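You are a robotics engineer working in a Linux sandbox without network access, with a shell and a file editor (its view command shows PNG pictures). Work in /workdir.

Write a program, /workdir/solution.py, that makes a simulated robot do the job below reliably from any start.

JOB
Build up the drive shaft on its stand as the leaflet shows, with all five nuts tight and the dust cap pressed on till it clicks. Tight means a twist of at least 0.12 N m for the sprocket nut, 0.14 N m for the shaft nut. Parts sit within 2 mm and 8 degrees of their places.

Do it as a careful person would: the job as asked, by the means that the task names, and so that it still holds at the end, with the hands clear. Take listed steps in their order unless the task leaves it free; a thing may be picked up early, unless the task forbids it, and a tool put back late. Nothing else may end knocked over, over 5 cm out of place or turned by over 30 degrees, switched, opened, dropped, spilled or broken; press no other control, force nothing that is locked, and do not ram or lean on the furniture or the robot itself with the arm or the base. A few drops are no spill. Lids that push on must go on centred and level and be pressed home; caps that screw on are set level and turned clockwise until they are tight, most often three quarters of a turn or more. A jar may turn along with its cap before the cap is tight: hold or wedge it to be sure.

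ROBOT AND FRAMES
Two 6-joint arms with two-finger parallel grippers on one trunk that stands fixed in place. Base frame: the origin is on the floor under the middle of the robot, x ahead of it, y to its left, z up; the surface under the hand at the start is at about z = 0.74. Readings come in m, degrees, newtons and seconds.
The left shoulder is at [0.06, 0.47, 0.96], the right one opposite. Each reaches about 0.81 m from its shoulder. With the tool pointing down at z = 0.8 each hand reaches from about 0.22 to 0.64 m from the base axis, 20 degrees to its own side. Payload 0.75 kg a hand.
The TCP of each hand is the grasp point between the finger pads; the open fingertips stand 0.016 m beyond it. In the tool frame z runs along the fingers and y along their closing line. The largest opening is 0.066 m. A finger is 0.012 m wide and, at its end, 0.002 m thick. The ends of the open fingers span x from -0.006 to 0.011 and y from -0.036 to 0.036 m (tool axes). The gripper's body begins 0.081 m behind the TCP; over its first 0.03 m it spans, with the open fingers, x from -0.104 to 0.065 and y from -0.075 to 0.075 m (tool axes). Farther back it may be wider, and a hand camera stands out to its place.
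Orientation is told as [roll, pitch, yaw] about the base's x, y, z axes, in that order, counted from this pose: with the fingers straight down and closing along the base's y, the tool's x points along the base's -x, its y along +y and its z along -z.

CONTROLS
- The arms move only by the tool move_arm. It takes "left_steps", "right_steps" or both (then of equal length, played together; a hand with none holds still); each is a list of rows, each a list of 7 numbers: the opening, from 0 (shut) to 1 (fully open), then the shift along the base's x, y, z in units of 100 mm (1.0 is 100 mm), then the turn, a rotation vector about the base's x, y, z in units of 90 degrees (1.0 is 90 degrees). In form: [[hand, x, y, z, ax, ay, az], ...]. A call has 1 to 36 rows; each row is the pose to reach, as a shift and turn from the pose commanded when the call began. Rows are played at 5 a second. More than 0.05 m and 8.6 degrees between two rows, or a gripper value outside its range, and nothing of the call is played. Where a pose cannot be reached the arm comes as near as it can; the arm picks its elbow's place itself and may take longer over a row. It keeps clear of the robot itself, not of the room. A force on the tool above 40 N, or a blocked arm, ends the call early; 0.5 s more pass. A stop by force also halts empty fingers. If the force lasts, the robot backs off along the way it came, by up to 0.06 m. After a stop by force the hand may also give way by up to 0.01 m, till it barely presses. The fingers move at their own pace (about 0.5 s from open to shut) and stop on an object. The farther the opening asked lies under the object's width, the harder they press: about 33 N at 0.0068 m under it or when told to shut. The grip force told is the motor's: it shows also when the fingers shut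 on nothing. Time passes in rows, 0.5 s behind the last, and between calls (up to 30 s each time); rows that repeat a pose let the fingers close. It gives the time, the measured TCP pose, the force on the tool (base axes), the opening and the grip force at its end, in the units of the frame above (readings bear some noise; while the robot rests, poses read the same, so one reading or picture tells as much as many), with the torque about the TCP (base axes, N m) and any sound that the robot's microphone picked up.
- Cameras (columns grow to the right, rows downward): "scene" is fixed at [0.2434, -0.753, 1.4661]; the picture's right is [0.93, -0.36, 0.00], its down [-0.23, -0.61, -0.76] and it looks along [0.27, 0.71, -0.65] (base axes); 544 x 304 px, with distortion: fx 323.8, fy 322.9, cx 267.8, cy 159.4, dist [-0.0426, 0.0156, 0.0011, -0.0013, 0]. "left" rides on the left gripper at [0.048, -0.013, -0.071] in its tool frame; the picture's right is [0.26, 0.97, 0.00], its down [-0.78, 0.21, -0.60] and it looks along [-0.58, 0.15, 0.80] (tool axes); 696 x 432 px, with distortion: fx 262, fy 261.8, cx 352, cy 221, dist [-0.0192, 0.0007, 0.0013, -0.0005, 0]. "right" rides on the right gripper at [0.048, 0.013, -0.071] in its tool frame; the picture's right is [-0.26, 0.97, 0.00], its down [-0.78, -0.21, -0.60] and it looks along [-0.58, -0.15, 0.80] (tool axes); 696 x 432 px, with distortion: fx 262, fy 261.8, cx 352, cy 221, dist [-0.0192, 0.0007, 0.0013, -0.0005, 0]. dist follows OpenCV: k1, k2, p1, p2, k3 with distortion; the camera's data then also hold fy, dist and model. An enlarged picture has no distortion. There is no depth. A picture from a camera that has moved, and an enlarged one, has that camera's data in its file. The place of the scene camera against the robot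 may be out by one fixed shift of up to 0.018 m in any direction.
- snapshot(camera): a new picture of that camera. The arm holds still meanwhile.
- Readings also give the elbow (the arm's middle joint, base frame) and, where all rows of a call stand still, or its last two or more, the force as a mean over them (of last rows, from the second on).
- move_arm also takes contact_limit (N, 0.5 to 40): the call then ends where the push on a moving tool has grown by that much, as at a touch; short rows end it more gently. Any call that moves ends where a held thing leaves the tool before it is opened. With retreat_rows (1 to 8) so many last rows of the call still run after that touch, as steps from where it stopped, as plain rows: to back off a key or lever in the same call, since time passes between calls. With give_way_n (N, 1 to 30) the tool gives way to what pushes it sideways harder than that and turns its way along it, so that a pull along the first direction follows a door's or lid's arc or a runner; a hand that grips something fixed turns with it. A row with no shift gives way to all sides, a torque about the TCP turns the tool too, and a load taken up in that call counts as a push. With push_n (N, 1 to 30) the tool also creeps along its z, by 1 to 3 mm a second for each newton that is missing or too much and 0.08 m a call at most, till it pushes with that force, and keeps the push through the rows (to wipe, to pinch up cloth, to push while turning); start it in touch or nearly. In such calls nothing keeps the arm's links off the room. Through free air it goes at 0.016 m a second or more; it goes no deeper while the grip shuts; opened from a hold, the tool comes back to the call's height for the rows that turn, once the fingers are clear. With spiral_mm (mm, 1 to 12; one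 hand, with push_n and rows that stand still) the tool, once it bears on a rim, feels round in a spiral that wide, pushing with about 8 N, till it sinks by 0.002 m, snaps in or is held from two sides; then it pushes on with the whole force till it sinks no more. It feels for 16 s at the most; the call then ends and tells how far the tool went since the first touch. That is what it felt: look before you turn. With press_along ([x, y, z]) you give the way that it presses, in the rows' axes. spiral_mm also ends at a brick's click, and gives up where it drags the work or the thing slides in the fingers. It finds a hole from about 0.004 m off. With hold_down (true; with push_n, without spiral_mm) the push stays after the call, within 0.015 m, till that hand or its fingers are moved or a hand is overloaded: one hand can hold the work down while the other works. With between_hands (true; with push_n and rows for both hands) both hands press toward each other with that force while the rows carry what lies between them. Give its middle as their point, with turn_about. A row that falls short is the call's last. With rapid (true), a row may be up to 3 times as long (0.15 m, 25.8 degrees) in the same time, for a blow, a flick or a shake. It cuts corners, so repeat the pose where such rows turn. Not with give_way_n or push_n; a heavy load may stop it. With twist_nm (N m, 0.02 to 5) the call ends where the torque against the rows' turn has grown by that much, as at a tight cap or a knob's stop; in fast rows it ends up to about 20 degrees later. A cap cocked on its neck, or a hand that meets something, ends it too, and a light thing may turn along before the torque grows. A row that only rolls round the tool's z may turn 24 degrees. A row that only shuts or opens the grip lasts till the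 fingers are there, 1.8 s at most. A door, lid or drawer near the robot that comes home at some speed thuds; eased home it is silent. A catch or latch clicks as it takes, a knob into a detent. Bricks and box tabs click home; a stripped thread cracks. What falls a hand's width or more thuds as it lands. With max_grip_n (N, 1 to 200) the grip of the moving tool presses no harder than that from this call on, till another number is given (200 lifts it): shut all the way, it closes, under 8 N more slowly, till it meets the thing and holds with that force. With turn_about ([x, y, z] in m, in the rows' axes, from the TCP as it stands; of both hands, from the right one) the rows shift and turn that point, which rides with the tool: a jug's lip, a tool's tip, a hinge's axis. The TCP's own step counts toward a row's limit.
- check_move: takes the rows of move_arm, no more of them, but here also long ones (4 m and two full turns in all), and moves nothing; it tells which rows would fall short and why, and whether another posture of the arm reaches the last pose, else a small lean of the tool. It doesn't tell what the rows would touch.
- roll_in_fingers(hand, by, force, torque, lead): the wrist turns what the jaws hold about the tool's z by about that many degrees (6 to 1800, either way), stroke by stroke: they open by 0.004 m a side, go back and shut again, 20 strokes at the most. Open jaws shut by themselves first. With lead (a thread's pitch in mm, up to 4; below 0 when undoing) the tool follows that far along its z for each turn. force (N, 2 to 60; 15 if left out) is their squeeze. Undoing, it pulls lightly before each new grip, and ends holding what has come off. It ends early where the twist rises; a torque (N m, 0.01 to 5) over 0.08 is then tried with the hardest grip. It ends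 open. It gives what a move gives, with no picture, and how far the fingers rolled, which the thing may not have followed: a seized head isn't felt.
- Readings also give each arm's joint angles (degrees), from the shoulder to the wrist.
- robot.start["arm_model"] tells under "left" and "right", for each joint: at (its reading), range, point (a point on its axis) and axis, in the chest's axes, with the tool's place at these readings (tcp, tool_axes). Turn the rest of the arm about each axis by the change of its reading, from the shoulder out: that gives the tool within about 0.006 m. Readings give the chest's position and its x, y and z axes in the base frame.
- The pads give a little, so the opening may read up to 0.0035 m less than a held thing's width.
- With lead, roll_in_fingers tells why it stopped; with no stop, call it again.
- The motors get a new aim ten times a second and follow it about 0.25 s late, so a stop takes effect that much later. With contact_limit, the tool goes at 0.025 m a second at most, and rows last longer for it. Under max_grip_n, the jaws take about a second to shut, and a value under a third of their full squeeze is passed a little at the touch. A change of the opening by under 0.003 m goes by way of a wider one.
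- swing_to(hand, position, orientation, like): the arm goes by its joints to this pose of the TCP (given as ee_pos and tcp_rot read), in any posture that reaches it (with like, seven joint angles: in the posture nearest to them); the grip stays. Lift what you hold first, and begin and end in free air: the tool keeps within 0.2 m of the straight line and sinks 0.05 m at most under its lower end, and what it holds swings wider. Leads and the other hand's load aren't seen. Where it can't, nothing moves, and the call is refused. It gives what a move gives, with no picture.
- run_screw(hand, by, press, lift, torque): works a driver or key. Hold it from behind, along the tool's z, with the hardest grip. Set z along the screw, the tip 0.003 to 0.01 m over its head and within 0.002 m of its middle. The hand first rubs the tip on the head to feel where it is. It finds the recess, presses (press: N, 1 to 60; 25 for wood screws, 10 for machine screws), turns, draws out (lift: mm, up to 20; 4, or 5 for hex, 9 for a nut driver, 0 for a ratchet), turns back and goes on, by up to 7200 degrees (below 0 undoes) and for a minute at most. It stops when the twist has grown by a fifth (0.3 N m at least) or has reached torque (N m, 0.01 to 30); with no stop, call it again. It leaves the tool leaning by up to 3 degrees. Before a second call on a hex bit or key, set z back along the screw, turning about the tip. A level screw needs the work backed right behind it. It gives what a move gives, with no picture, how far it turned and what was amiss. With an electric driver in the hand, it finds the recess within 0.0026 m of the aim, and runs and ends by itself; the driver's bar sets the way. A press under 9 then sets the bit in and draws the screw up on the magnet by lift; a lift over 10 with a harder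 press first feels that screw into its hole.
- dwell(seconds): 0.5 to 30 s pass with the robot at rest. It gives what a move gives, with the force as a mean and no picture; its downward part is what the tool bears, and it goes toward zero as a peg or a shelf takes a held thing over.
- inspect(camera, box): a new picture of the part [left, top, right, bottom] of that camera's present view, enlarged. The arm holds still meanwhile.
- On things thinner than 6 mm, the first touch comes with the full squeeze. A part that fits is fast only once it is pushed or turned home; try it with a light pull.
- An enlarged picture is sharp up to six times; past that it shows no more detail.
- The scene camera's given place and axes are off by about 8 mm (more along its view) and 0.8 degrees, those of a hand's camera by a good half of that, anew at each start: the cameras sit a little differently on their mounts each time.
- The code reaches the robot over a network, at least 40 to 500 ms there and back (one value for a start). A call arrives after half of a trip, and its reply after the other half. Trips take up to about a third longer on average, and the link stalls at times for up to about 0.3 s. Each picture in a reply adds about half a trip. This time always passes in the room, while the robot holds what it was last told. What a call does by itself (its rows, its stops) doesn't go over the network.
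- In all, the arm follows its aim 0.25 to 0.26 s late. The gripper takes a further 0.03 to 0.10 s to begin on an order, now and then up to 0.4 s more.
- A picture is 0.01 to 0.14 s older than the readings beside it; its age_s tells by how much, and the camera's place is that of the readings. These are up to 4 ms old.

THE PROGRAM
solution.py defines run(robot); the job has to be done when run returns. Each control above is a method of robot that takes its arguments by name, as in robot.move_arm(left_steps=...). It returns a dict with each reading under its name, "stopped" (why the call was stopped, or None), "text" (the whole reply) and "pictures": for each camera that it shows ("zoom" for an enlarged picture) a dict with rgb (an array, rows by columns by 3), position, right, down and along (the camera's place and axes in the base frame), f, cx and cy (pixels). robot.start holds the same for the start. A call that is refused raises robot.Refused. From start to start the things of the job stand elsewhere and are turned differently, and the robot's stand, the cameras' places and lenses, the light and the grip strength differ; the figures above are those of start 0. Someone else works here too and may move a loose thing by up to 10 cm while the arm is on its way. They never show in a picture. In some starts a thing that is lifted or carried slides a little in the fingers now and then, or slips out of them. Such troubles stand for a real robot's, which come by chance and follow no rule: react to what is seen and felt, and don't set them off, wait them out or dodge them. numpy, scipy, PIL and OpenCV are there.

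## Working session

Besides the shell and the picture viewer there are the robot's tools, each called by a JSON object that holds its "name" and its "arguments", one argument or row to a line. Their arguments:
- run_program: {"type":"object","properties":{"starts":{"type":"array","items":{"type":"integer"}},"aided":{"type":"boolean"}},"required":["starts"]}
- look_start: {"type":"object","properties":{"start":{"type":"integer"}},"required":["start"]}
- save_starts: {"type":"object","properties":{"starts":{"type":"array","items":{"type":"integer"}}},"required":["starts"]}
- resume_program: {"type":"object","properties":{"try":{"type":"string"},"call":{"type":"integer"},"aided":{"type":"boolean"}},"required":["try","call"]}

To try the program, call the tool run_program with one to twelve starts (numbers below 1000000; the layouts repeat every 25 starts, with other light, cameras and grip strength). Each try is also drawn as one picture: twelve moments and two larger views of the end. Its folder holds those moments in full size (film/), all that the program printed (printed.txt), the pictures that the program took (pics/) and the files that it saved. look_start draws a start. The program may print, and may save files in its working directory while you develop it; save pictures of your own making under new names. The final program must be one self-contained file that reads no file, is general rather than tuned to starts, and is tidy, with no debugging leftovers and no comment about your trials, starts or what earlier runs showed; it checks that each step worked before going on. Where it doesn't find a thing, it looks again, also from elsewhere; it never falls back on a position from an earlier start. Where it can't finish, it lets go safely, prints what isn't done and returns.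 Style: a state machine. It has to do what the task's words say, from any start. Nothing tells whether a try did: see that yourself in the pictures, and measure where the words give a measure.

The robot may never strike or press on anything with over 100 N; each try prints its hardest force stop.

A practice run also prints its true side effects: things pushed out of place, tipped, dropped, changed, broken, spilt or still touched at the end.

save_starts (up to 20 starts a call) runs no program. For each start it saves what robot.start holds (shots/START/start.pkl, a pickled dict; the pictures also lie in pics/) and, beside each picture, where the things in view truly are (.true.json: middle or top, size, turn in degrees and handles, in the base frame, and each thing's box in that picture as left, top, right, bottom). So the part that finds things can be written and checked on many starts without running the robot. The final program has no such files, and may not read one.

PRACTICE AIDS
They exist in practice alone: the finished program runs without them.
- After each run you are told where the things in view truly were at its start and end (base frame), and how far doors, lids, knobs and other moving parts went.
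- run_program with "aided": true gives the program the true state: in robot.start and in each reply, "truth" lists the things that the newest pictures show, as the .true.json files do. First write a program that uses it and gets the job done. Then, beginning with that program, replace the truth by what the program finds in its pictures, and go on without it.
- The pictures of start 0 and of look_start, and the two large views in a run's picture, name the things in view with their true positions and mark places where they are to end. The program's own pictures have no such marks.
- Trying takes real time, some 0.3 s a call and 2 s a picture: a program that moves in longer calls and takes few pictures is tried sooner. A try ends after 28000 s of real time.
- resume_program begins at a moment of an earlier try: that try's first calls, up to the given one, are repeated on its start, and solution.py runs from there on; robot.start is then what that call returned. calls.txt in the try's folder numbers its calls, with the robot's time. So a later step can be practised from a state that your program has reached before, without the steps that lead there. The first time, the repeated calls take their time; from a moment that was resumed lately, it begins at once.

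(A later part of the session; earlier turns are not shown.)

```bash
cd /workdir; cat src/j_plan.py src/k_hands.py src/l_survey.py
```

```text
# ----------------------------------------------------------------------------
# Choosing how to take a part and how to put it in its place
# ----------------------------------------------------------------------------

SHAFT_TIP = 176.2 * MM
APPROACH, HOVER = 35 * MM, 20 * MM
SPARE = 5.5 * MM
OVER = pose(turn([math.pi, 0, 0]))


def grip_pose(floor, azimuth, lean):
    """The hand's pose in a part's frame: the pads lie along the part's wall and end just above floor."""
    T = hand_pose([0, 0, 0], azimuth, lean) @ pose(None, [-2.2 * MM * math.sin(lean), 0, 0])
    return shifted(T, (floor + 1.8 * MM + 5 * MM * abs(math.sin(lean)) - T[2, 3]) * UP)


def drawn_back(T, by=APPROACH):
    """The hand raised within the plane between its fingers."""
    return shifted(T, by * unit(UP - T[:3, 1] * T[2, 1]))


def withdrawn(T, by=APPROACH):
    return shifted(T, by * unit(UP - 2 * T[:3, 2]))


def turned_over(kind, T):
    return T @ shifted(OVER, kind.height * UP)


def strain(q):
    """How awkward a posture is: a stretched elbow, a straight wrist or joints near their stops."""
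    return (max(0, 58 * DEG - q[2]) / (20 * DEG)) ** 2 + (max(0, 35 * DEG - q[4]) / (15 * DEG)) ** 2 \
        + (q[3] / (135 * DEG)) ** 4 + (q[5] / (155 * DEG)) ** 4


def strain_along(arm, poses):
    """The worst strain over poses that the arm passes in one go; None if it cannot."""
    joints = []
    for T in poses:
        joints.append(arm.model.easy_joints(T))
        if joints[-1] is None or np.abs(joints[-1] - joints[max(len(joints) - 2, 0)]).max() > 50 * DEG:
            return None
    return max(strain(q) for q in joints)


def crowding(space, arm, T, gaps):
    """A cost for how near the hand at T comes to things; None if it comes too near."""
    tips = space.clearance(carry(T, np.vstack([fingers_skin(gap) for gap in gaps])), 4 * MM)
    if tips < 1.2 * MM:
        return None
    rest = space.room(arm, arm.joints_for(T), gaps[0], enough=20 * MM)[1]
    return None if rest < 8 * MM else 0.6 * (1 - rest / (20 * MM)) + 0.3 * max(0, 1 - tips / (1.7 * MM))


class Take:
    """One way to take a part, which is thought to stand at T."""

    def __init__(self, arm, kind, T, azimuth, lean, lift, width, cost):
        self.arm, self.T, self.azimuth, self.lean, self.width, self.cost = arm, T, azimuth, lean, width, cost
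        self.grip = grip_pose(kind.floor + lift, azimuth, lean)
        self.firm = width == kind.width
        self.gaps = (width + 2 * SPARE, width + 6 * MM)


def takes(cell, part, arms=None):
    """The ways to take a part that the arms can reach, the easiest first."""
    kind, found = part.kind, []
    lying = abs(part.T[2, 2]) < 0.4
    ends = [part.T, turned_over(kind, part.T)]
    ends = [T for T in ends[:1 + kind.reversible] if T[2, 2] > -0.4] or ends[:1]
    turns = [(a, kind.width) for a in range(30, 390, 60 if kind.faces else 10)]
    if kind.faces and lying:
        turns += [(a, kind.width / math.cos(30 * DEG)) for a in range(0, 360, 60)]
    leans = range(-90, 91, 5) if lying else range(-50, 51, 5)
    for T, (azimuth, width), lean in itertools.product(ends, turns, leans):
        grip = T @ grip_pose(kind.floor, azimuth * DEG, lean * DEG)
        if grip[2, 2] > -0.6 or abs(grip[2, 1]) > 0.6:
            continue
        for arm in arms or cell.arms.values():
            cost = strain_along(arm, [grip, drawn_back(grip)])
            if cost is not None:
                cost += 2 * grip[2, 1] ** 2 + (lean / 55) ** 4 + 1.5 * (lean < 0)
                found += [Take(arm, kind, T, azimuth * DEG, lean * DEG, lift * MM, width, cost + 0.5 * lift)
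                          for lift in ((0, 2) if kind.height > 11 * MM else (0,))]
    return sorted(found, key=lambda take: take.cost)


def take_cost(space, take):
    T = take.T @ take.grip
    costs = []
    for hand in (T, drawn_back(T, 8 * MM), drawn_back(T, 20 * MM), drawn_back(T)):
        costs.append(crowding(space, take.arm, hand, take.gaps))
        if costs[-1] is None:
            return None
    return take.cost + max(costs)


class Seat:
    """Where a part is put: its pose there, and the turn after which it fits again (None: any turn).

    entry is the height of the tip that it goes over, twist the clockwise turn that it gets there.
    """

    def __init__(self, T, period, entry, twist=0.0):
        self.T, self.period, self.entry, self.twist = T, period and period * DEG, entry, twist

    def options(self, azimuth):
        """The part's possible poses on the seat, for a hand that holds it at this azimuth."""
        if self.period:
            return [self.T @ pose(turn_z(spin)) for spin in np.arange(0, 2 * math.pi - 0.01, self.period)]
        return [pose(turn_z(facing * DEG - azimuth), self.T[:3, 3]) for facing in range(-100, 101, 10)]


class Fitting:
    """Finds the best way onto a seat for a grip, and remembers what it has tried."""

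    def __init__(self, cell, part, seat):
        self.seat, self.known = seat, {}
        self.space = cell.space(without=part)

    def best(self, arm, grip, width):
        """The cost, the part's pose on the seat and how far above the seat it has to be let go."""
        found = []
        for T in self.seat.options(heading(grip[:, 1]) - math.pi / 2):
            hand = T @ grip
            key = (arm.hand, *np.round(hand[:3, :3] * 60).ravel(), round(hand[2, 3] / MM))
                self.known[key] = self.judge(arm, hand, width)
            if self.known[key]:
                found.append((self.known[key][0], T, self.known[key][1]))
        return min(found, key=lambda option: option[0], default=None)

    def judge(self, arm, hand, width):
        rise = self.seat.entry - self.seat.T[2, 3] + HOVER
        ends = [hand] + [turned_about(hand, self.seat.T[:3, 3], -self.seat.twist * UP)] * bool(self.seat.twist)
        cost = strain_along(arm, [shifted(hand, share * rise * UP) for share in (1, 0.67, 0.33)]
                            + ends + [withdrawn(ends[-1])])
        if cost is None:
            return None
        for short in np.array([0, 1.5, 3, 4.5, 8, 13, 20, 28]) * MM:
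            near = [crowding(self.space, arm, shifted(T, short * UP), (width + 7 * MM, width)) for T in ends]
            if None not in near and short < 0.4 * rise:
                return cost + max(near) + short / (10 * MM), short
        return None


def direct_plan(cell, part, fitting):
    """The best way to take a part from where it is straight to its seat: cost and take, or None."""
    space, options = cell.space(), []
    for take in takes(cell, part):
        onto = take.firm and abs(take.lean) < 52 * DEG and fitting.best(take.arm, take.grip, take.width)
        if onto:
            options.append((take.cost + onto[0], take))
    best = None
    for bound, take in sorted(options, key=lambda option: option[0])[:150]:
        if best and bound >= best[0]:
            break
        cost = take_cost(space, take)
        if cost is not None and (best is None or bound - take.cost + cost < best[0]):
            best = (bound - take.cost + cost, take)
    return best


def free_spots(cell, part):
    """Places on the mat with room for the part and the fingers, the handiest first."""
    things = [each for each in cell.parts if each is not part and not each.mounted]
    spots, radius = [], part.kind.radius
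    for x, y in itertools.product(np.arange(-0.18, 0.06, 0.02), np.arange(-0.32, 0.33, 0.02)):
        spot = carry(cell.stand.T, [x, y, 0])
        room = min([max(abs(x) - 0.06, abs(y) - 0.075)]
                   + [norm((each.centre - spot)[:2]) - each.kind.radius for each in things]) - radius
        if room > 0.02 and x - radius > BOARD[0, 0] + 0.005 and abs(y) + radius < BOARD[1, 1] - 0.005:
            reach = min(norm((spot - shoulder(hand))[:2]) for hand in SIDES)
            spots.append((abs(reach - 0.54) / 0.05 + max(0, 0.06 - room) / 0.02 + max(0, -0.13 - x) / 0.05, spot))
    chosen = []
    for _, spot in sorted(spots, key=lambda each: each[0]):
        if all(norm(spot - other) > 0.07 for other in chosen):
            chosen.append(spot)
    return chosen[:8]


def staging_poses(cell, part, take, upright):
    """Poses on the mat in which this take can leave the part: cost and pose, the easiest first."""
    space, found = cell.space(without=part), []
    R = np.eye(3) if upright else swing(take.T[:3, 2], unit(take.T[:3, 2] * [1, 1, 0])) @ take.T[:3, :3]
    rest = pose(R, -R @ (part.kind.height / 2 * UP) * [1, 1, 0] - (part.kind.skin @ R[2]).min() * UP)
    for rank, spot in enumerate(free_spots(cell, part)):
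        for spin in range(0, 360, 15):
            T = pose(turn_z(spin * DEG), spot) @ rest
            hand = T @ take.grip
            cost = strain_along(take.arm, [hand, drawn_back(hand)]) if hand[2, 2] < -0.6 else None
            near = cost is not None and crowding(space, take.arm, hand, take.gaps)
            if near is not None and near is not False:
                found.append((cost + near + 0.15 * rank, T))
    return sorted(found, key=lambda option: option[0])


def staged_plan(cell, part, fitting, depth=1):
    """A way to set the part down on the mat so that it can go on from there: cost, take and pose, or None."""
    space, was, usable = cell.space(), part.T, []
    for take in takes(cell, part):
        cost = take_cost(space, take) if len(usable) < 40 else None
        if cost is not None:
            usable.append((cost, take))
    usable.sort(key=lambda option: option[0])
    try:
        for upright in (True, False)[:1 + (depth > 0 and abs(was[2, 2]) < 0.4)]:
            tried, best = 0, None
            for cost, take in [option for option in usable if not upright or abs(option[1].lean) < 52 * DEG][:8]:
                part.T = was
                for more, T in staging_poses(cell, part, take, upright)[:12:3]:
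                    part.T, tried = T, tried + 1
                    onward = direct_plan(cell, part, fitting) if upright else staged_plan(cell, part, fitting, 0)
                    if onward and (best is None or cost + more + onward[0] < best[0]):
                        best = (cost + more + onward[0], take, T)
                    if best and (tried >= 4 or not upright):
                        return best
            if best:
                return best
    finally:
        part.T = was
    return None


# ----------------------------------------------------------------------------
# Taking, holding and letting go
# ----------------------------------------------------------------------------

def fit_part(cell, part, views, shift, tilt, spin=None):
    """Fits a part at rest to these views; returns its pose and how well the pictures bear it out."""
    kind = part.kind
    middle = pose(None, kind.height / 2 * UP)
    frame = Frame(part.T @ middle, shift, tilt, spin)
    body = Body(kind.shape, frame, inv(middle))
    bodies = [body, *cell.scenery(without=part), *(finger for view in views[-1:] for finger in view.fingers)]
    fit(views, bodies, np.geomspace(max(2 * shift, 1.5 * MM), 0.6 * MM, 6))
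    return unspun(kind, body.T, part.T), agreement(views, body, bodies)[0]


def unspun(kind, T, like):
    """A round part's pose with as little turn about its own axis as can be, against like."""
    return T if kind.period else pose(swing(like[:3, 2], T[:3, 2]) @ like[:3, :3], T[:3, 3])


def measure_hold(cell, arm, shift=1.5 * MM, tilt=4 * DEG):
    """Looks how the held part sits in the fingers; returns how well the picture bears it out."""
    kind = arm.held.kind
    middle = pose(None, kind.height / 2 * UP)
    view = arm.look(carry(arm.T @ arm.hold, middle[:3, 3]), kind.radius + 8 * MM)
    frame = Frame(arm.T @ arm.hold @ middle, shift, tilt)
    body = Body(kind.shape, frame, inv(middle))
    bodies = [body, *view.fingers]
    fit([view], bodies, np.geomspace(2 * shift, 0.5 * MM, 6))
    arm.hold = unspun(kind, inv(arm.T) @ body.T, arm.hold)
    if 'draw' in globals(): draw('hold%d' % arm.robot.n, view, bodies)
    return agreement([view], body, bodies)[0]


def pick(cell, part, take):
    arm, kind = take.arm, part.kind
    part.T = take.T
    cell.travel(arm, drawn_back(part.T @ take.grip), take.gaps[0])
    view = arm.look(part.centre, kind.radius + 12 * MM)
    T, score = fit_part(cell, part, [view], 2.5 * MM, 5 * DEG)
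    print(' seen', difference(T, part.T) * U, round(score, 2))
    part.T = T
    draw('pre%d' % arm.robot.n, view, [Body(kind.shape, Frame(T)), *view.fingers])
    goal = part.T @ take.grip
    arm.move(drawn_back(goal, 1 * MM), 0.012); e = difference(goal, arm.T) * U
    n = arm.robot.n
    arm.settle(goal, (1.2, 2.5, 1.2)); print('  ', e[:3], (difference(goal, arm.T) * U)[:3], arm.robot.n - n)
    arm.set_gap(take.width - 12 * MM)
    print(' gap', arm.gap, arm.squeeze, difference(goal, arm.T) * U)
    arm.held, arm.hold = part, inv(take.grip)
    arm.move(drawn_back(goal), 0.012)
    score = measure_hold(cell, arm)
    print(' hold', difference(inv(arm.hold), take.grip) * U, round(score, 2), arm.gap)


# ----------------------------------------------------------------------------
# Looking over the table
# ----------------------------------------------------------------------------

SURVEY_RADIUS = 0.11


def table_spots(cell, middle=None, radius=None):
    """Points over the table where a part may lie, all or those near a middle."""
    spots = carry(cell.board, list(itertools.product(np.arange(-0.24, 0.17, 0.025), np.arange(-0.4, 0.41, 0.025), [0.005])))
    local = np.abs(carry(inv(cell.stand.T), spots))
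    spots = spots[(local[:, 0] > 0.07) | (local[:, 1] > 0.085)]
    return spots if middle is None else spots[np.linalg.norm((spots - middle)[:, :2], axis=1) < radius]


def lookouts(cell, spots, twist):
    """Poses from which a hand's camera can look at the spots: arm, pose, target and the spots shown."""
    space, scenery, targets, found = cell.space(), cell.scenery(), [], []
    for spot in sorted(spots, key=lambda spot: norm(spot - spots.mean(0))):
        if all(norm(spot - target) > 0.09 for target in targets):
            targets.append(spot)
    for arm, target, dip, swung in itertools.product(cell.arms.values(), targets, (55, 72), (-25, 25)):
        azimuth = heading(target - shoulder(arm.hand)) + swung * DEG + twist
        T = viewing_pose(arm, target, azimuth, dip * DEG, 0.33, 0, 22 * DEG)
        q = arm.model.easy_joints(T)
        if q is not None and min(space.room(arm, q, FULL_OPENING)) > 0.035:
            wide, box = arm.window(T, target, SURVEY_RADIUS)
            pixels, eye = wide.project(spots), wide.T[:3, 3]
            border = 0.025 * wide.scale_at(target)
            shown = ((pixels > box[:2] + border) & (pixels < box[2:] - border)).all(1)
            for shift in 0.015 * np.array([[1, 0, 0], [-0.5, 0.87, 0], [-0.5, -0.87, 0]]):
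                shown[shown] = in_sight(spots[shown] + shift, eye, scenery + arm.fingers(wide.frame, gap=FULL_OPENING))
            found.append((arm, T, target, shown))
    return found


def survey(cell, spots, twist=0.0):
    """Pictures that show each of the spots twice, as far as that can be done."""
    options, need, chosen, views = lookouts(cell, spots, twist), np.full(len(spots), 1.0), [], []
    while options and len(chosen) < 14:
        best = max(range(len(options)), key=lambda k: need[options[k][3]].sum())
        if len(chosen) > 1 and need[options[best][3]].sum() < 3.5:
            break
        chosen.append(options.pop(best))
        need[chosen[-1][3]] = np.where(need[chosen[-1][3]] == 1, 0.3, 0)
    for arm in sorted(cell.arms.values(), key=cell.parked):
        mine = [option for option in chosen if option[0] is arm]
        while mine:
            nearest = min(range(len(mine)), key=lambda k: np.abs(arm.joints_for(mine[k][1]) - arm.q).max())
            _, T, target, _ = mine.pop(nearest)
            cell.travel(arm, T, FULL_OPENING)
            views.append(arm.look(target, SURVEY_RADIUS))
    return views
```

```bash
cd /workdir; cat src/m_find.py; cat dev/base.py dev/data.py dev/t9.py dev/lab.py dev/truthparts.py dev/m7.py dev/tools.py
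```

```text
# ----------------------------------------------------------------------------
# Finding parts: their hues say where to try, their edges say what is there
# ----------------------------------------------------------------------------

HUES = {"mat": (0, 0), "wood": (0.45, -0.11), "grey": (0.28, 0.15), "gold": (0.3, -0.55),
        "blue": (-0.2, 0.65), "purple": (0.75, 0.85), "red": (1.15, 0.03)}
UNSEEN = len(HUES)
RECOGNISED = 0.39


def hues_of(view):
    """Each pixel's hue, judged against the mat's green."""
    light = np.log(cv2.GaussianBlur(view.rgb.astype(np.float32), (0, 0), 0.8) + 8)
    tint = light[..., ::2] - light[..., 1:2]
    green = tint[(tint[..., 0] < -0.13) & (tint[..., 1] < -0.04)]
    tint -= np.median(green, 0) if len(green) > 2000 else (-0.27, -0.19)
    return np.argmin([((tint - np.float32(hue)) ** 2).sum(2) for hue in HUES.values()], 0).astype(np.uint8)


def unexplained(cell, view, hues):
    """The hues, but UNSEEN on known things, and where grey may be the floor or the leaflet."""
    def enlarged(mask):
        mask = cv2.dilate(mask.reshape(pixels.shape[:2]).astype(np.uint8), np.ones((3, 3)))
        return cv2.resize(mask, tuple(view.size), interpolation=cv2.INTER_NEAREST) > 0

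    pixels = np.dstack(np.meshgrid(*(np.arange(1.5, size, 4) for size in view.size)))
    places = view.on_level(pixels, TABLE_TOP).reshape(-1, 3)
    x, y, _ = carry(inv(cell.board), places).T
    beyond = enlarged((x < TABLE_EDGE) | (x > LEAFLET_FOOT) & (np.abs(y) < 0.34))
    known = enlarged(~in_sight(places, view.T[:3, 3], cell.scenery() + view.fingers))
    return np.where(known | beyond & (hues == list(HUES).index("grey")), UNSEEN, hues)


def share_of_hue(views, maps, points, hue):
    """For each row of points, the share of their sightings that show this hue."""
    hits, sightings = np.zeros(len(points)), np.zeros(len(points))
    for view, hues in zip(views, maps):
        near = view.inside(view.project(points[:, 0]), -60)
        pixels = view.project(points[near])
        column, row = np.moveaxis(np.clip(pixels.round().astype(int), 0, view.size - 1), -1, 0)
        seen = np.where(view.inside(pixels), hues[row, column], UNSEEN)
        hits[near] += (seen == list(HUES).index(hue)).sum(1)
        sightings[near] += (seen != UNSEEN).sum(1)
    return hits / (sightings + 0.4 * points.shape[1])


def board_edge(x, y):
    """How far a point on the board's axes lies beyond the board's edge, and the way out over it."""
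    beyond = [BOARD[0, 0] - x, x - BOARD[1, 0], BOARD[0, 1] - y, y - BOARD[1, 1]]
    side = int(np.argmax(beyond))
    return beyond[side], along([math.pi, 0, -math.pi / 2, math.pi / 2][side])


def resting_poses(kind, x, y, fallen):
    """The poses, on the board's axes, in which a part can rest with its middle over this point."""
    beyond, out = board_edge(x, y)
    step, radius, half = -BOARD[0, 2], kind.radius, kind.height / 2
    level = 0.0 if beyond < 0 else -step
    ways = []
    if beyond < 4 * MM:
        ways.append((np.eye(3), 0.0))
    if beyond > radius - 4 * MM:
        ways.append((np.eye(3), -step))
    if -4 * MM < beyond < radius + half:
        tilt = 0.0
        for _ in range(4):
            tilt = math.atan2(step, max(beyond - half * math.sin(tilt), 0) + radius * math.cos(tilt))
        ways.append((turn(np.cross(UP, out) * tilt), -step))
    if kind is WASHER and norm(np.array([x, y, 0]) - np.mean(STICKS, 0)[:3, 3]) < 15 * MM:
        ways = [(np.eye(3), STICK.points[:, 2].max())]
    if fallen and not kind.reversible:
        ways += [(R @ OVER[:3, :3], low) for R, low in ways]
    if kind.height > (1.3 if fallen else 1.7) * radius:
        ways += [(turn_z(spin * DEG) @ turn_y(math.pi / 2), level) for spin in range(0, 180, 20)]
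    return [pose(R, [x, y, low - ((kind.skin - half * UP) @ R[2]).min()]) @ inv(kind.middle) for R, low in ways]


def likely_poses(cell, kind, count, views, maps, spots, fallen):
    """The resting poses near the spots whose outlines are best filled with the kind's hues."""
    probes = np.array([place[:3, 3] + [*at, rise * half] for place, (radius, _, _, half) in kind.shape.hulls
                       if radius > 5 * MM and half > MM for at in around(radius - (5.5 if kind is BEARING else 2) * MM, 12)
                       for rise in ((0.9,) if kind.hue == "grey" or kind is BEARING else (-0.7, 0.9))])
    pitch = max(2.5 * MM, kind.radius / 12)
    x, y, _ = carry(inv(cell.board), spots).T
    grid = np.array(list(itertools.product(*(np.arange(v.min() - 0.03, v.max() + 0.03, pitch) for v in (x, y)), [0])))
    grid = grid[(grid[:, 0] > TABLE_EDGE) & ((grid[:, 0] < LEAFLET_FOOT) | (np.abs(grid[:, 1]) > 0.28))]
    near = kind.middle[:3, 3] + np.array([[*at, -0.005] for at in around(0.7 * kind.radius, 8)])
    shares = share_of_hue(views, maps, carry(cell.board, grid[:, None] + near), kind.hue)
    grid = grid[np.argsort(-shares)[:min(1500, (shares > 0.12).sum())]]
    poses = np.array([cell.board @ T for x, y, _ in grid for T in resting_poses(kind, x, y, fallen)]).reshape(-1, 4, 4)
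    shares = share_of_hue(views, maps, probes @ poses[:, :3, :3].transpose(0, 2, 1) + poses[:, None, :3, 3], kind.hue)
    centres, chosen, places = (poses @ kind.middle)[:, :3, 3], [], 0
    while places < count and shares.max(initial=0) > 0.2:
        best = shares.argmax()
        here = np.linalg.norm(centres - centres[best], axis=1) < kind.shape.extent
        rivals = np.where(here & (shares > 0.72 * shares[best]), shares, 0)
        for _ in range(4):
            if rivals.max() > 0:
                chosen.append(poses[rivals.argmax()])
                likeness = poses[:, :3, 2] @ chosen[-1][:3, 2]
                rivals[(likeness > 0.99) | (abs(chosen[-1][2, 2]) < 0.4) & (np.abs(poses[:, 2, 2]) < 0.4)] = 0
        shares[here], places = 0, places + 1
    return chosen + [turned_over(kind, T) for T in chosen if abs(T[2, 2]) < 0.4 and not kind.reversible]


def fit_shape(kind, T, views, hiding, shift, tilt, height=None, spun=False):
    """Fits a part to the views, starting at T; returns its pose and how well the pictures bear it out.

    With spun, its turn about its own axis is unknown and is searched for.
    """
    frame = Frame(T @ kind.middle, shift, tilt, max(tilt, 10 * DEG) if spun else tilt, height)
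    body = Body(kind.shape, frame, inv(kind.middle))
    bodies = [body, *hiding]
    reaches = np.geomspace(max(2 * shift, 1.5 * MM), 0.6 * MM, 6)

    def try_spins(spins, tolerance):
        start, marks = frame.T, []
        for spin in spins:
            frame.T = start @ pose(turn_z(spin))
            marks.append(agreement(views, body, bodies, tolerance)[0])
        best = pose(turn_z(spins[int(np.argmax(marks))]))
        frame.T, frame.prior = start @ best, frame.prior @ best

    if spun and kind.period and abs(T[2, 2]) > 0.4:
        fit(views, bodies, reaches[:3 if kind.radius > 30 * MM else 1])
        try_spins(np.arange(0, kind.alike - 0.01, min(1.5 * MM / kind.radius, 12 * DEG)), 0.9 * MM)
        fit(views, bodies, reaches[1:])
        try_spins(np.arange(0, kind.period - 0.01, kind.alike), 0.3 * MM)
    else:
        fit(views, bodies, reaches)
    return unspun(kind, body.T, T), agreement(views, body, bodies)[0]


def best_views(kind, T, views, scenery):
    """The views that show most of a part at T, each free to give a little."""
    def shown(view):
        points = carry(T, kind.skin[::3])
        points = points[view.inside(view.project(points))]
        share = in_sight(points, view.T[:3, 3], scenery + view.fingers).sum() / len(kind.skin[::3])
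        return share ** 2 * view.scale_at(T[:3, 3]) * (share > 0.5)

    chosen = []
    for mark, k in sorted(((shown(view), k) for k, view in enumerate(views)), reverse=True)[:3]:
        if mark > 0:
            chosen.append(copy.copy(views[k]))
            chosen[-1].frame = Frame(views[k].frame.T, 1.2 * MM, 0.02 * DEG)
    return chosen


def levelled(cell, kind, T):
    """A pose that is nearly flat on the mat or the table, made quite so."""
    x, y, _ = carry(inv(cell.board), (T @ kind.middle)[:3, 3])
    for rest in resting_poses(kind, x, y, False)[:1]:
        if rest[2, 2] == 1 and angle_between(T[:3, 2], UP) < 4 * DEG and abs((cell.board @ rest - T)[2, 3]) < 4 * MM:
            return pose(turn_z(heading(T[:, 0])), (cell.board @ rest)[:3, 3])
    return T


def refit(cell, part, view):
    """Fits a loose part to a close view of it; returns its pose and how well the view bears it out."""
    kind, flat = part.kind, part.T[2, 2] > 0.9999
    starts = [part.T] + [turned_over(kind, part.T)] * (part.lying and not kind.reversible)
    starts += [shifted(part.T, 3 * MM * along(a * DEG)) for a in (0, 120, 240)]
    best = part.T, 0.0
    for k, T in enumerate(starts):
        if k < len(starts) - 3 or best[1] < 0.55:
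            found = fit_shape(kind, T, [view], cell.scenery(without=part), 2.5 * MM,
                              (1.5 if flat else 4) * DEG, (1.2 if flat else 2) * MM, spun=True)
            best = max(best, found, key=lambda each: each[1])
    return best


def recognise(cell, views, hues, spots, kinds, fallen):
    """Adds to the cell's parts the best finds of these kinds (one for each entry); returns their kinds."""
    maps, scenery = [unexplained(cell, *each) for each in zip(views, hues)], cell.scenery()
    found, added = [], []
    for kind in dict.fromkeys(kinds):
        for T in likely_poses(cell, kind, kinds.count(kind) + 2, views, maps, spots, fallen):
            seen = best_views(kind, T, views, scenery)
            if seen:
                T, score = fit_shape(kind, T, seen, scenery, 2 * MM + kind.radius / 15, 5 * DEG, 1.5 * MM, spun=True)
                found.append((score, Part(kind, levelled(cell, kind, T))))
    cell.log += found  # dev
    for score, part in sorted(found, key=lambda each: -each[0]):
        if score > RECOGNISED and added.count(part.kind) < kinds.count(part.kind) \
                and not any(part.overlaps(other) for other in cell.parts):
            cell.parts.append(part)
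            added.append(part.kind)
            part.score = score  # dev
    return added


def find_parts(cell, views, spots, fallen=False):
    """Searches the views for the parts whose places are not known, large ones first."""
    hues = [hues_of(view) for view in views]
    for least, most in ((30 * MM, 1.0), (18 * MM, 30 * MM), (0.0, 18 * MM)):
        while True:
            kinds = [kind for kind in cell.missing() if least < kind.radius <= most]
            if not kinds or not recognise(cell, views, hues, spots, kinds, fallen):
                break
exec(open('/workdir/dev/tools.py').read()); exec(open('/workdir/dev/truthparts.py').read()); exec(open('/workdir/dev/lab.py').read())
exec(open('/workdir/dev/base.py').read())
STARTS=[25,26,27,29,30,31,32,33,34,35,36]
def load(s):
    c=restore(None,f'/workdir/runs/029_start{s}/survey.pkl'); log,things=pickle.load(open(f'/workdir/runs/029_start{s}/log.pkl','rb'))
    c.true_parts=c.parts; c.parts=[]
    return c,[unpack(c,d) for d in log if d['tag']=='survey'],{d['tag']:unpack(c,d) for d in log if d['tag']!='survey'},things
exec(open('/workdir/dev/data.py').read())
def found_cell(s):
    c=restore(None,f'/workdir/runs/029_start{s}/survey.pkl')
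    c.parts=[Part(KINDS[n],levelled(c,KINDS[n],T)) for n,T in pickle.load(open(f'/workdir/dev/found{s}.pkl','rb'))]
    for a in c.arms.values(): a.held=None; a.q=a.joints_for(own_side(a,*PARKING))
    return c
if __name__=='__main__':
 for s in map(int,sys.argv[1:]):
  c=found_cell(s); print('start',s,c.stand.T[:3,3]); t0=time.time()
  steps=[(k,c.stand.T@pose(None,[0,0,z*MM]),per,SHAFT_TIP,45*(k is SHAFT_NUT)) for k,z,per in STACK]
  steps[10:10]=[(SPROCKET_NUT,c.stand.T@pose(None,np.r_[at,149]*MM),None,.154,45) for at in around(38,4)]
  for k,T,per,entry,tw in steps:
    P=[p for p in c.parts if p.kind is k and not p.mounted]
    p=P[0]; t=time.time(); seat=Seat(T,per,MAT_TOP+entry,tw*DEG); F=Fitting(c,p,seat); d=direct_plan(c,p,F); msg=''; was=f'{p.centre[:2]} tilt {math.acos(p.T[2,2])/DEG:.0f}'
    for n in range(2):
      if d is None or d[0]>4:
        st=staged_plan(c,p,F)
        if st is None: msg+=' NO STAGING'; break
        if d and d[0]<st[0]+1: break
        msg+=f' staged({st[0]:.1f},{st[1].arm.hand},lean {st[1].lean/DEG:.0f},{st[2][:2,3].round(2)},up {st[2][2,2]:.0f}; direct {d and round(d[0],1)})'; p.T=st[2]; d=direct_plan(c,p,F)
    show=bool(msg) or d is None or d[0]>2.5
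    if d:
        tk=d[1]; o=F.best(tk.arm,tk.grip,tk.width); H=o[1]@tk.grip; p.T=o[1]
        msg+=f' cost {d[0]:.1f} {tk.arm.hand} lean {tk.lean/DEG:.0f} facing {(heading(H[:,1])-math.pi/2)/DEG:.0f} short {o[2]*1e3:.0f}'
    else: p.T=T; msg+=' FAIL'
    p.mounted=True
    if k is SPROCKET_NUT: p.T=shifted(p.T,-.007*UP)
    if show: print(f'  {k.name[:14]:14s}{time.time()-t:4.1f}s',was,msg)
  print('  total',round(time.time()-t0))


import pickle, time, os
np.set_printoptions(precision=2,suppress=True,linewidth=170)
U=np.array([1e3,1e3,1e3,57.3,57.3,57.3])
class Spy:
    def __init__(s,robot,n=0): s.r=robot; s.n=n; s.start=robot.start; s.Refused=robot.Refused; s.truth=robot.start.get('truth'); s.last=robot.start; s.sounds=[]
    def __getattr__(s,name):
        def call(**k):
            r=getattr(s.r,name)(**k); s.n+=1; s.last=r; s.truth=r.get('truth',s.truth)
            for key in r:
                if not key.startswith(('left_','right_','chest','left joints','right joints','stopped','text','time_s','truth','pictures','arm_model')) and 'cx and cy' not in key: print('   [%d] %s: %s'%(s.n,key,r[key]))
            for line in r['text'].split('\n'):
                if line and not line.startswith(('left_','right_','chest','left joints','right joints','stopped','time_s')) and 'cx and cy' not in line: print('   [%d] > %s'%(s.n,line[:200]))
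            if r.get('stopped'): print('   [%d] stopped: %s'%(s.n,r['stopped']))
            return r
        return call
ARM_KEYS='mount first_picture aim lead way opening q gap squeeze force torque hold'.split()
def save(cell,tag):
    d=dict(n=cell.robot.n,stand=cell.stand.T,board=cell.board,true_stand=getattr(cell,'true_stand',None),parts=[(p.kind.name,p.T,p.mounted) for p in cell.parts],
           arms={h:({k:getattr(a,k) for k in ARM_KEYS},a.model.errors,a.held and cell.parts.index(a.held)) for h,a in cell.arms.items()},
           sightings=[(a.hand,*r) for a,*r in cell.stand.sightings])
    pickle.dump(d,open(tag+'.pkl','wb')); print('saved',tag,'at call',cell.robot.n)
def restore(robot,path):
    d=pickle.load(open(path,'rb')); c=Cell.__new__(Cell); c.robot=robot and Spy(robot,d['n']); c.arms={}
    c.parts=[Part(KINDS[n],T) for n,T,m in d['parts']]
    for p,(n,T,m) in zip(c.parts,d['parts']): p.mounted=m
    for h,(keys,err,held) in d['arms'].items():
        a=c.arms[h]=Arm.__new__(Arm); a.__dict__.update(keys); a.robot=c.robot; a.hand=h; a.model=ArmModel(h,err); a.told_mount=nominal_mount(h); a.held=None if held is None else c.parts[held]
    c.stand=Stand(c.arms); c.stand.T=d['stand']; c.board=d.get('board',d['stand']); c.true_stand=d['true_stand']; c.stand.sightings=[(c.arms[h],*r) for h,*r in d['sightings']]
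    return c
def draw(name,view,bodies):
    im=view.rgb.copy(); cols=[(255,0,255),(0,255,255),(255,255,0),(0,255,0)]
    for k,b in enumerate([b for b in bodies if b.matched]):
        for p in visible_edges(view,b,bodies)[1]: cv2.circle(im,tuple(int(round(x*16)) for x in p),14,cols[k%4],-1,cv2.LINE_AA,4)
    cv2.imwrite('o_%s.png'%name,im[...,::-1])
def true_of(cell,name):
    return [(((np.array(t['centre'])-cell.true_stand)*1e3).round().astype(int).tolist(),t['yaw'],t['tilt']) for t in (cell.robot.truth['things'] if isinstance(cell.robot.truth,dict) else cell.robot.truth) if t['name']==name]
def things_of(robot):
    t=robot.truth; return (t['things'] if isinstance(t,dict) else t) or []
def pack(v,**k):
    p={x:y for x,y in v.picture.items() if x!='rgb'}
    return dict(hand=v.arm.hand,q=v.q,T=v.frame.T,mount=v.offset,gap=v.arm.gap,pic=p,png=cv2.imencode('.png',v.rgb)[1],**k)
def unpack(cell,d):
    a=cell.arms[d['hand']]; p=dict(d['pic'],rgb=cv2.imdecode(d['png'],1)); v=View(p,Frame(d['T']),d['mount']); v.arm,v.q,v.fingers,v.picture=a,d['q'],a.fingers(v.frame,gap=d['gap']),p; return v
KINDS={k.name:k for k in (BEARING,SHORT_SPACER,LONG_SPACER,DISC_HUB,DISC,CLAMP,SPROCKET_HUB,SPROCKET,SPROCKET_NUT,WASHER,SHAFT_NUT,CAP)}
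def part_from_truth(t,true_stand,ST):
    k=KINDS[t['name']]; c=np.array(t['centre'])-true_stand; y=(t['yaw']+(90 if 'hub' in t['name'] or 'nut' in t['name'] else 0))*DEG; R=turn_z(y)
    if t['tilt']>3:
        out=np.array([-1.,0,0]) if c[0]<-.205 else np.array([1.,0,0]) if c[0]>.125 and abs(c[1])<.355 else np.array([0,np.sign(c[1]),0])
        R=turn(np.cross(UP,out)*t['tilt']*DEG)@R if t['tilt']<80 else turn(np.cross(UP,out)*math.pi/2)
    T=pose(R,c-R@(k.height/2*UP))
    if t['tilt']<=3: T[2,3]=.008 if k is WASHER else 0 if t['foot_top_z'][0]>.745 else -.011
    return Part(k,ST@T)
def parts_from_truth(things,ST):
    w=[t for t in things if 'washer' in t['name']][0]['centre']; s=np.array([w[0]+.16,w[1]+.17,.751])
    return [part_from_truth(t,s,ST) for t in things],s
STACK=[(BEARING,28,None),(SHORT_SPACER,40,None),(DISC_HUB,52,180),(DISC,59,90),(CLAMP,74,None),(LONG_SPACER,86,None),(BEARING,108,None),(SHORT_SPACER,120,None),(SPROCKET_HUB,132,180),(SPROCKET,139,90),(WASHER,155.1,None),(SHAFT_NUT,158.1,None),(CAP,157,None)]
def mount(cell,arm,part,F,width):
    grip=inv(arm.hold); cost,T,short=F.best(arm,grip,width); goal=T@grip; rise=F.seat.entry-T[2,3]
    print(' mount',round(cost,2),short,(arm.joints_for(goal)/DEG).round())
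    cell.travel(arm,shifted(goal,(rise+.02)*UP)); top=shifted(goal,(rise+.004)*UP); arm.move(top,.012,within=(1.2,1.2,2.5)); print('  top',difference(top,arm.T)*U,arm.force)
    goal=T@inv(arm.hold)
    for h in (rise-.014,rise-.032,short):
        if h<short: continue
        g=shifted(goal,h*UP); arm.move(g,.006,learn=False); print('  down',round(h*1e3),(difference(g,arm.T)*U)[:3],arm.force)
    arm.set_gap(width+.007); arm.held=None; part.T=T; part.mounted=True; print('  open',difference(g,arm.T)*U)
    arm.move(withdrawn(g),.012); v=arm.look(part.centre,part.kind.radius+.015); T2,sc=fit_part(cell,part,[v],.001,2*DEG); print(' rests',difference(T2,T)*U,round(sc,2),true_of(cell,part.kind.name))
    draw('rest%d'%arm.robot.n,v,[Body(part.kind.shape,Frame(T2))]+v.fingers+cell.scenery(part))
def set_down(cell,arm,part,T,width):
    goal=T@inv(arm.hold); cell.travel(arm,drawn_back(goal)); arm.move(shifted(goal,.002*UP),.012); arm.move(goal,learn=False); print('  set',(difference(goal,arm.T)*U)[:3])
    arm.set_gap(width+2*SPARE); part.T=arm.T@arm.hold; arm.held=None; arm.move(drawn_back(goal),.012)
    part.T=T; v=arm.look(part.centre,part.kind.radius+.012); part.T,sc=fit_part(cell,part,[v],.002,2*DEG); print(' rests',difference(part.T,T)*U,round(sc,2))
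def do(cell,p,seat,mounter=mount):
    for n in range(3):
        F=Fitting(cell,p,seat); d=direct_plan(cell,p,F)
        if d is None and not all(cell.parked(a) for a in cell.arms.values()):
            for a in cell.arms.values(): cell.park(a)
            F=Fitting(cell,p,seat); d=direct_plan(cell,p,F)
        if d: break
        c,take,T=staged_plan(cell,p,F); print('stage',p.kind.name,round(c,2),take.arm.hand,round(take.lean/DEG),T[:3,3]); pick(cell,p,take); set_down(cell,take.arm,p,T,take.width)
    c,take=d; print(p.kind.name,round(c,2),take.arm.hand,round(take.lean/DEG))
    if not cell.parked(cell.other(take.arm)): cell.park(cell.other(take.arm)); F=Fitting(cell,p,seat)
    pick(cell,p,take); mounter(cell,take.arm,p,F,take.width)
import json,glob,os,pickle,sys
from PIL import Image
def load_src(ns,pat='/workdir/src/[a-y]_*.py'):
    for f in sorted(glob.glob(pat)):
        exec(compile(open(f).read(),f,'exec'),ns)
load_src(globals())
np.set_printoptions(precision=3,suppress=True,linewidth=170)
def pic(path):
    if not path.endswith('.png'): path=glob.glob(path+'*.png')[0]
    d=json.load(open(path[:-4]+'.json')); d['rgb']=np.array(Image.open(path).convert('RGB')); return d
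def camT(d):
    R=np.array([d['right'],d['down'],d['along']],float).T
    u,_,v=np.linalg.svd(R); return pose(u@v,d['position'])
def overlay(view,bodies,sc=2,crop=None,pad=25):
    im=cv2.resize(view.rgb,None,fx=sc,fy=sc,interpolation=cv2.INTER_CUBIC); allp=[]
    cols=[(255,0,255),(0,255,255),(255,255,0),(0,255,0),(255,128,0)]
    for k,b in enumerate([b for b in bodies if b.matched]):
        P,px,n,_=visible_edges(view,b,bodies); allp.append(px)
        for p in px: cv2.circle(im,tuple(int(round(x)) for x in ((p+0.5)*sc-0.5)*16),12,cols[k%5],-1,cv2.LINE_AA,4)
    if crop:
        A=np.vstack(allp)
        if len(A):
            lo=np.maximum(A.min(0)-pad,0)*sc; hi=(A.max(0)+pad)*sc
            im=im[int(lo[1]):int(hi[1]),int(lo[0]):int(hi[0])]
    return im
def sheet(ims,out='/tmp/m.png',W=1800,labels=None):
    x=y=rh=0;pos=[];w=0
    for i in ims:
        if x+i.shape[1]>W and x>0: x=0;y+=rh;rh=0
        pos.append((x,y)); x+=i.shape[1]; rh=max(rh,i.shape[0]); w=max(w,x)
    M=np.zeros((y+rh,w,3),np.uint8)
    for k,(i,(x,y)) in enumerate(zip(ims,pos)):
        M[y:y+i.shape[0],x:x+i.shape[1]]=i
        if labels: cv2.putText(M,str(labels[k]),(x+3,y+14),0,0.45,(255,255,0),1,cv2.LINE_AA)
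    Image.fromarray(M).save(out)
class FakeArm(Arm):
    def __init__(s,h,errors=None): s.hand=h; s.model=ArmModel(h) if errors is None else ArmModel(h,errors); s.gap=.066; s.mount=s.told_mount=nominal_mount(h); s.q=np.array([0,0,1.4,0,1.5,0])
def mkview(a,q,mount,gap,p):
    a.q=q; a.gap=gap; a.mount=mount; v=View(p,Frame(a.T),mount); v.arm,v.q,v.fingers,v.picture=a,q,a.fingers(v.frame),p; return v
```

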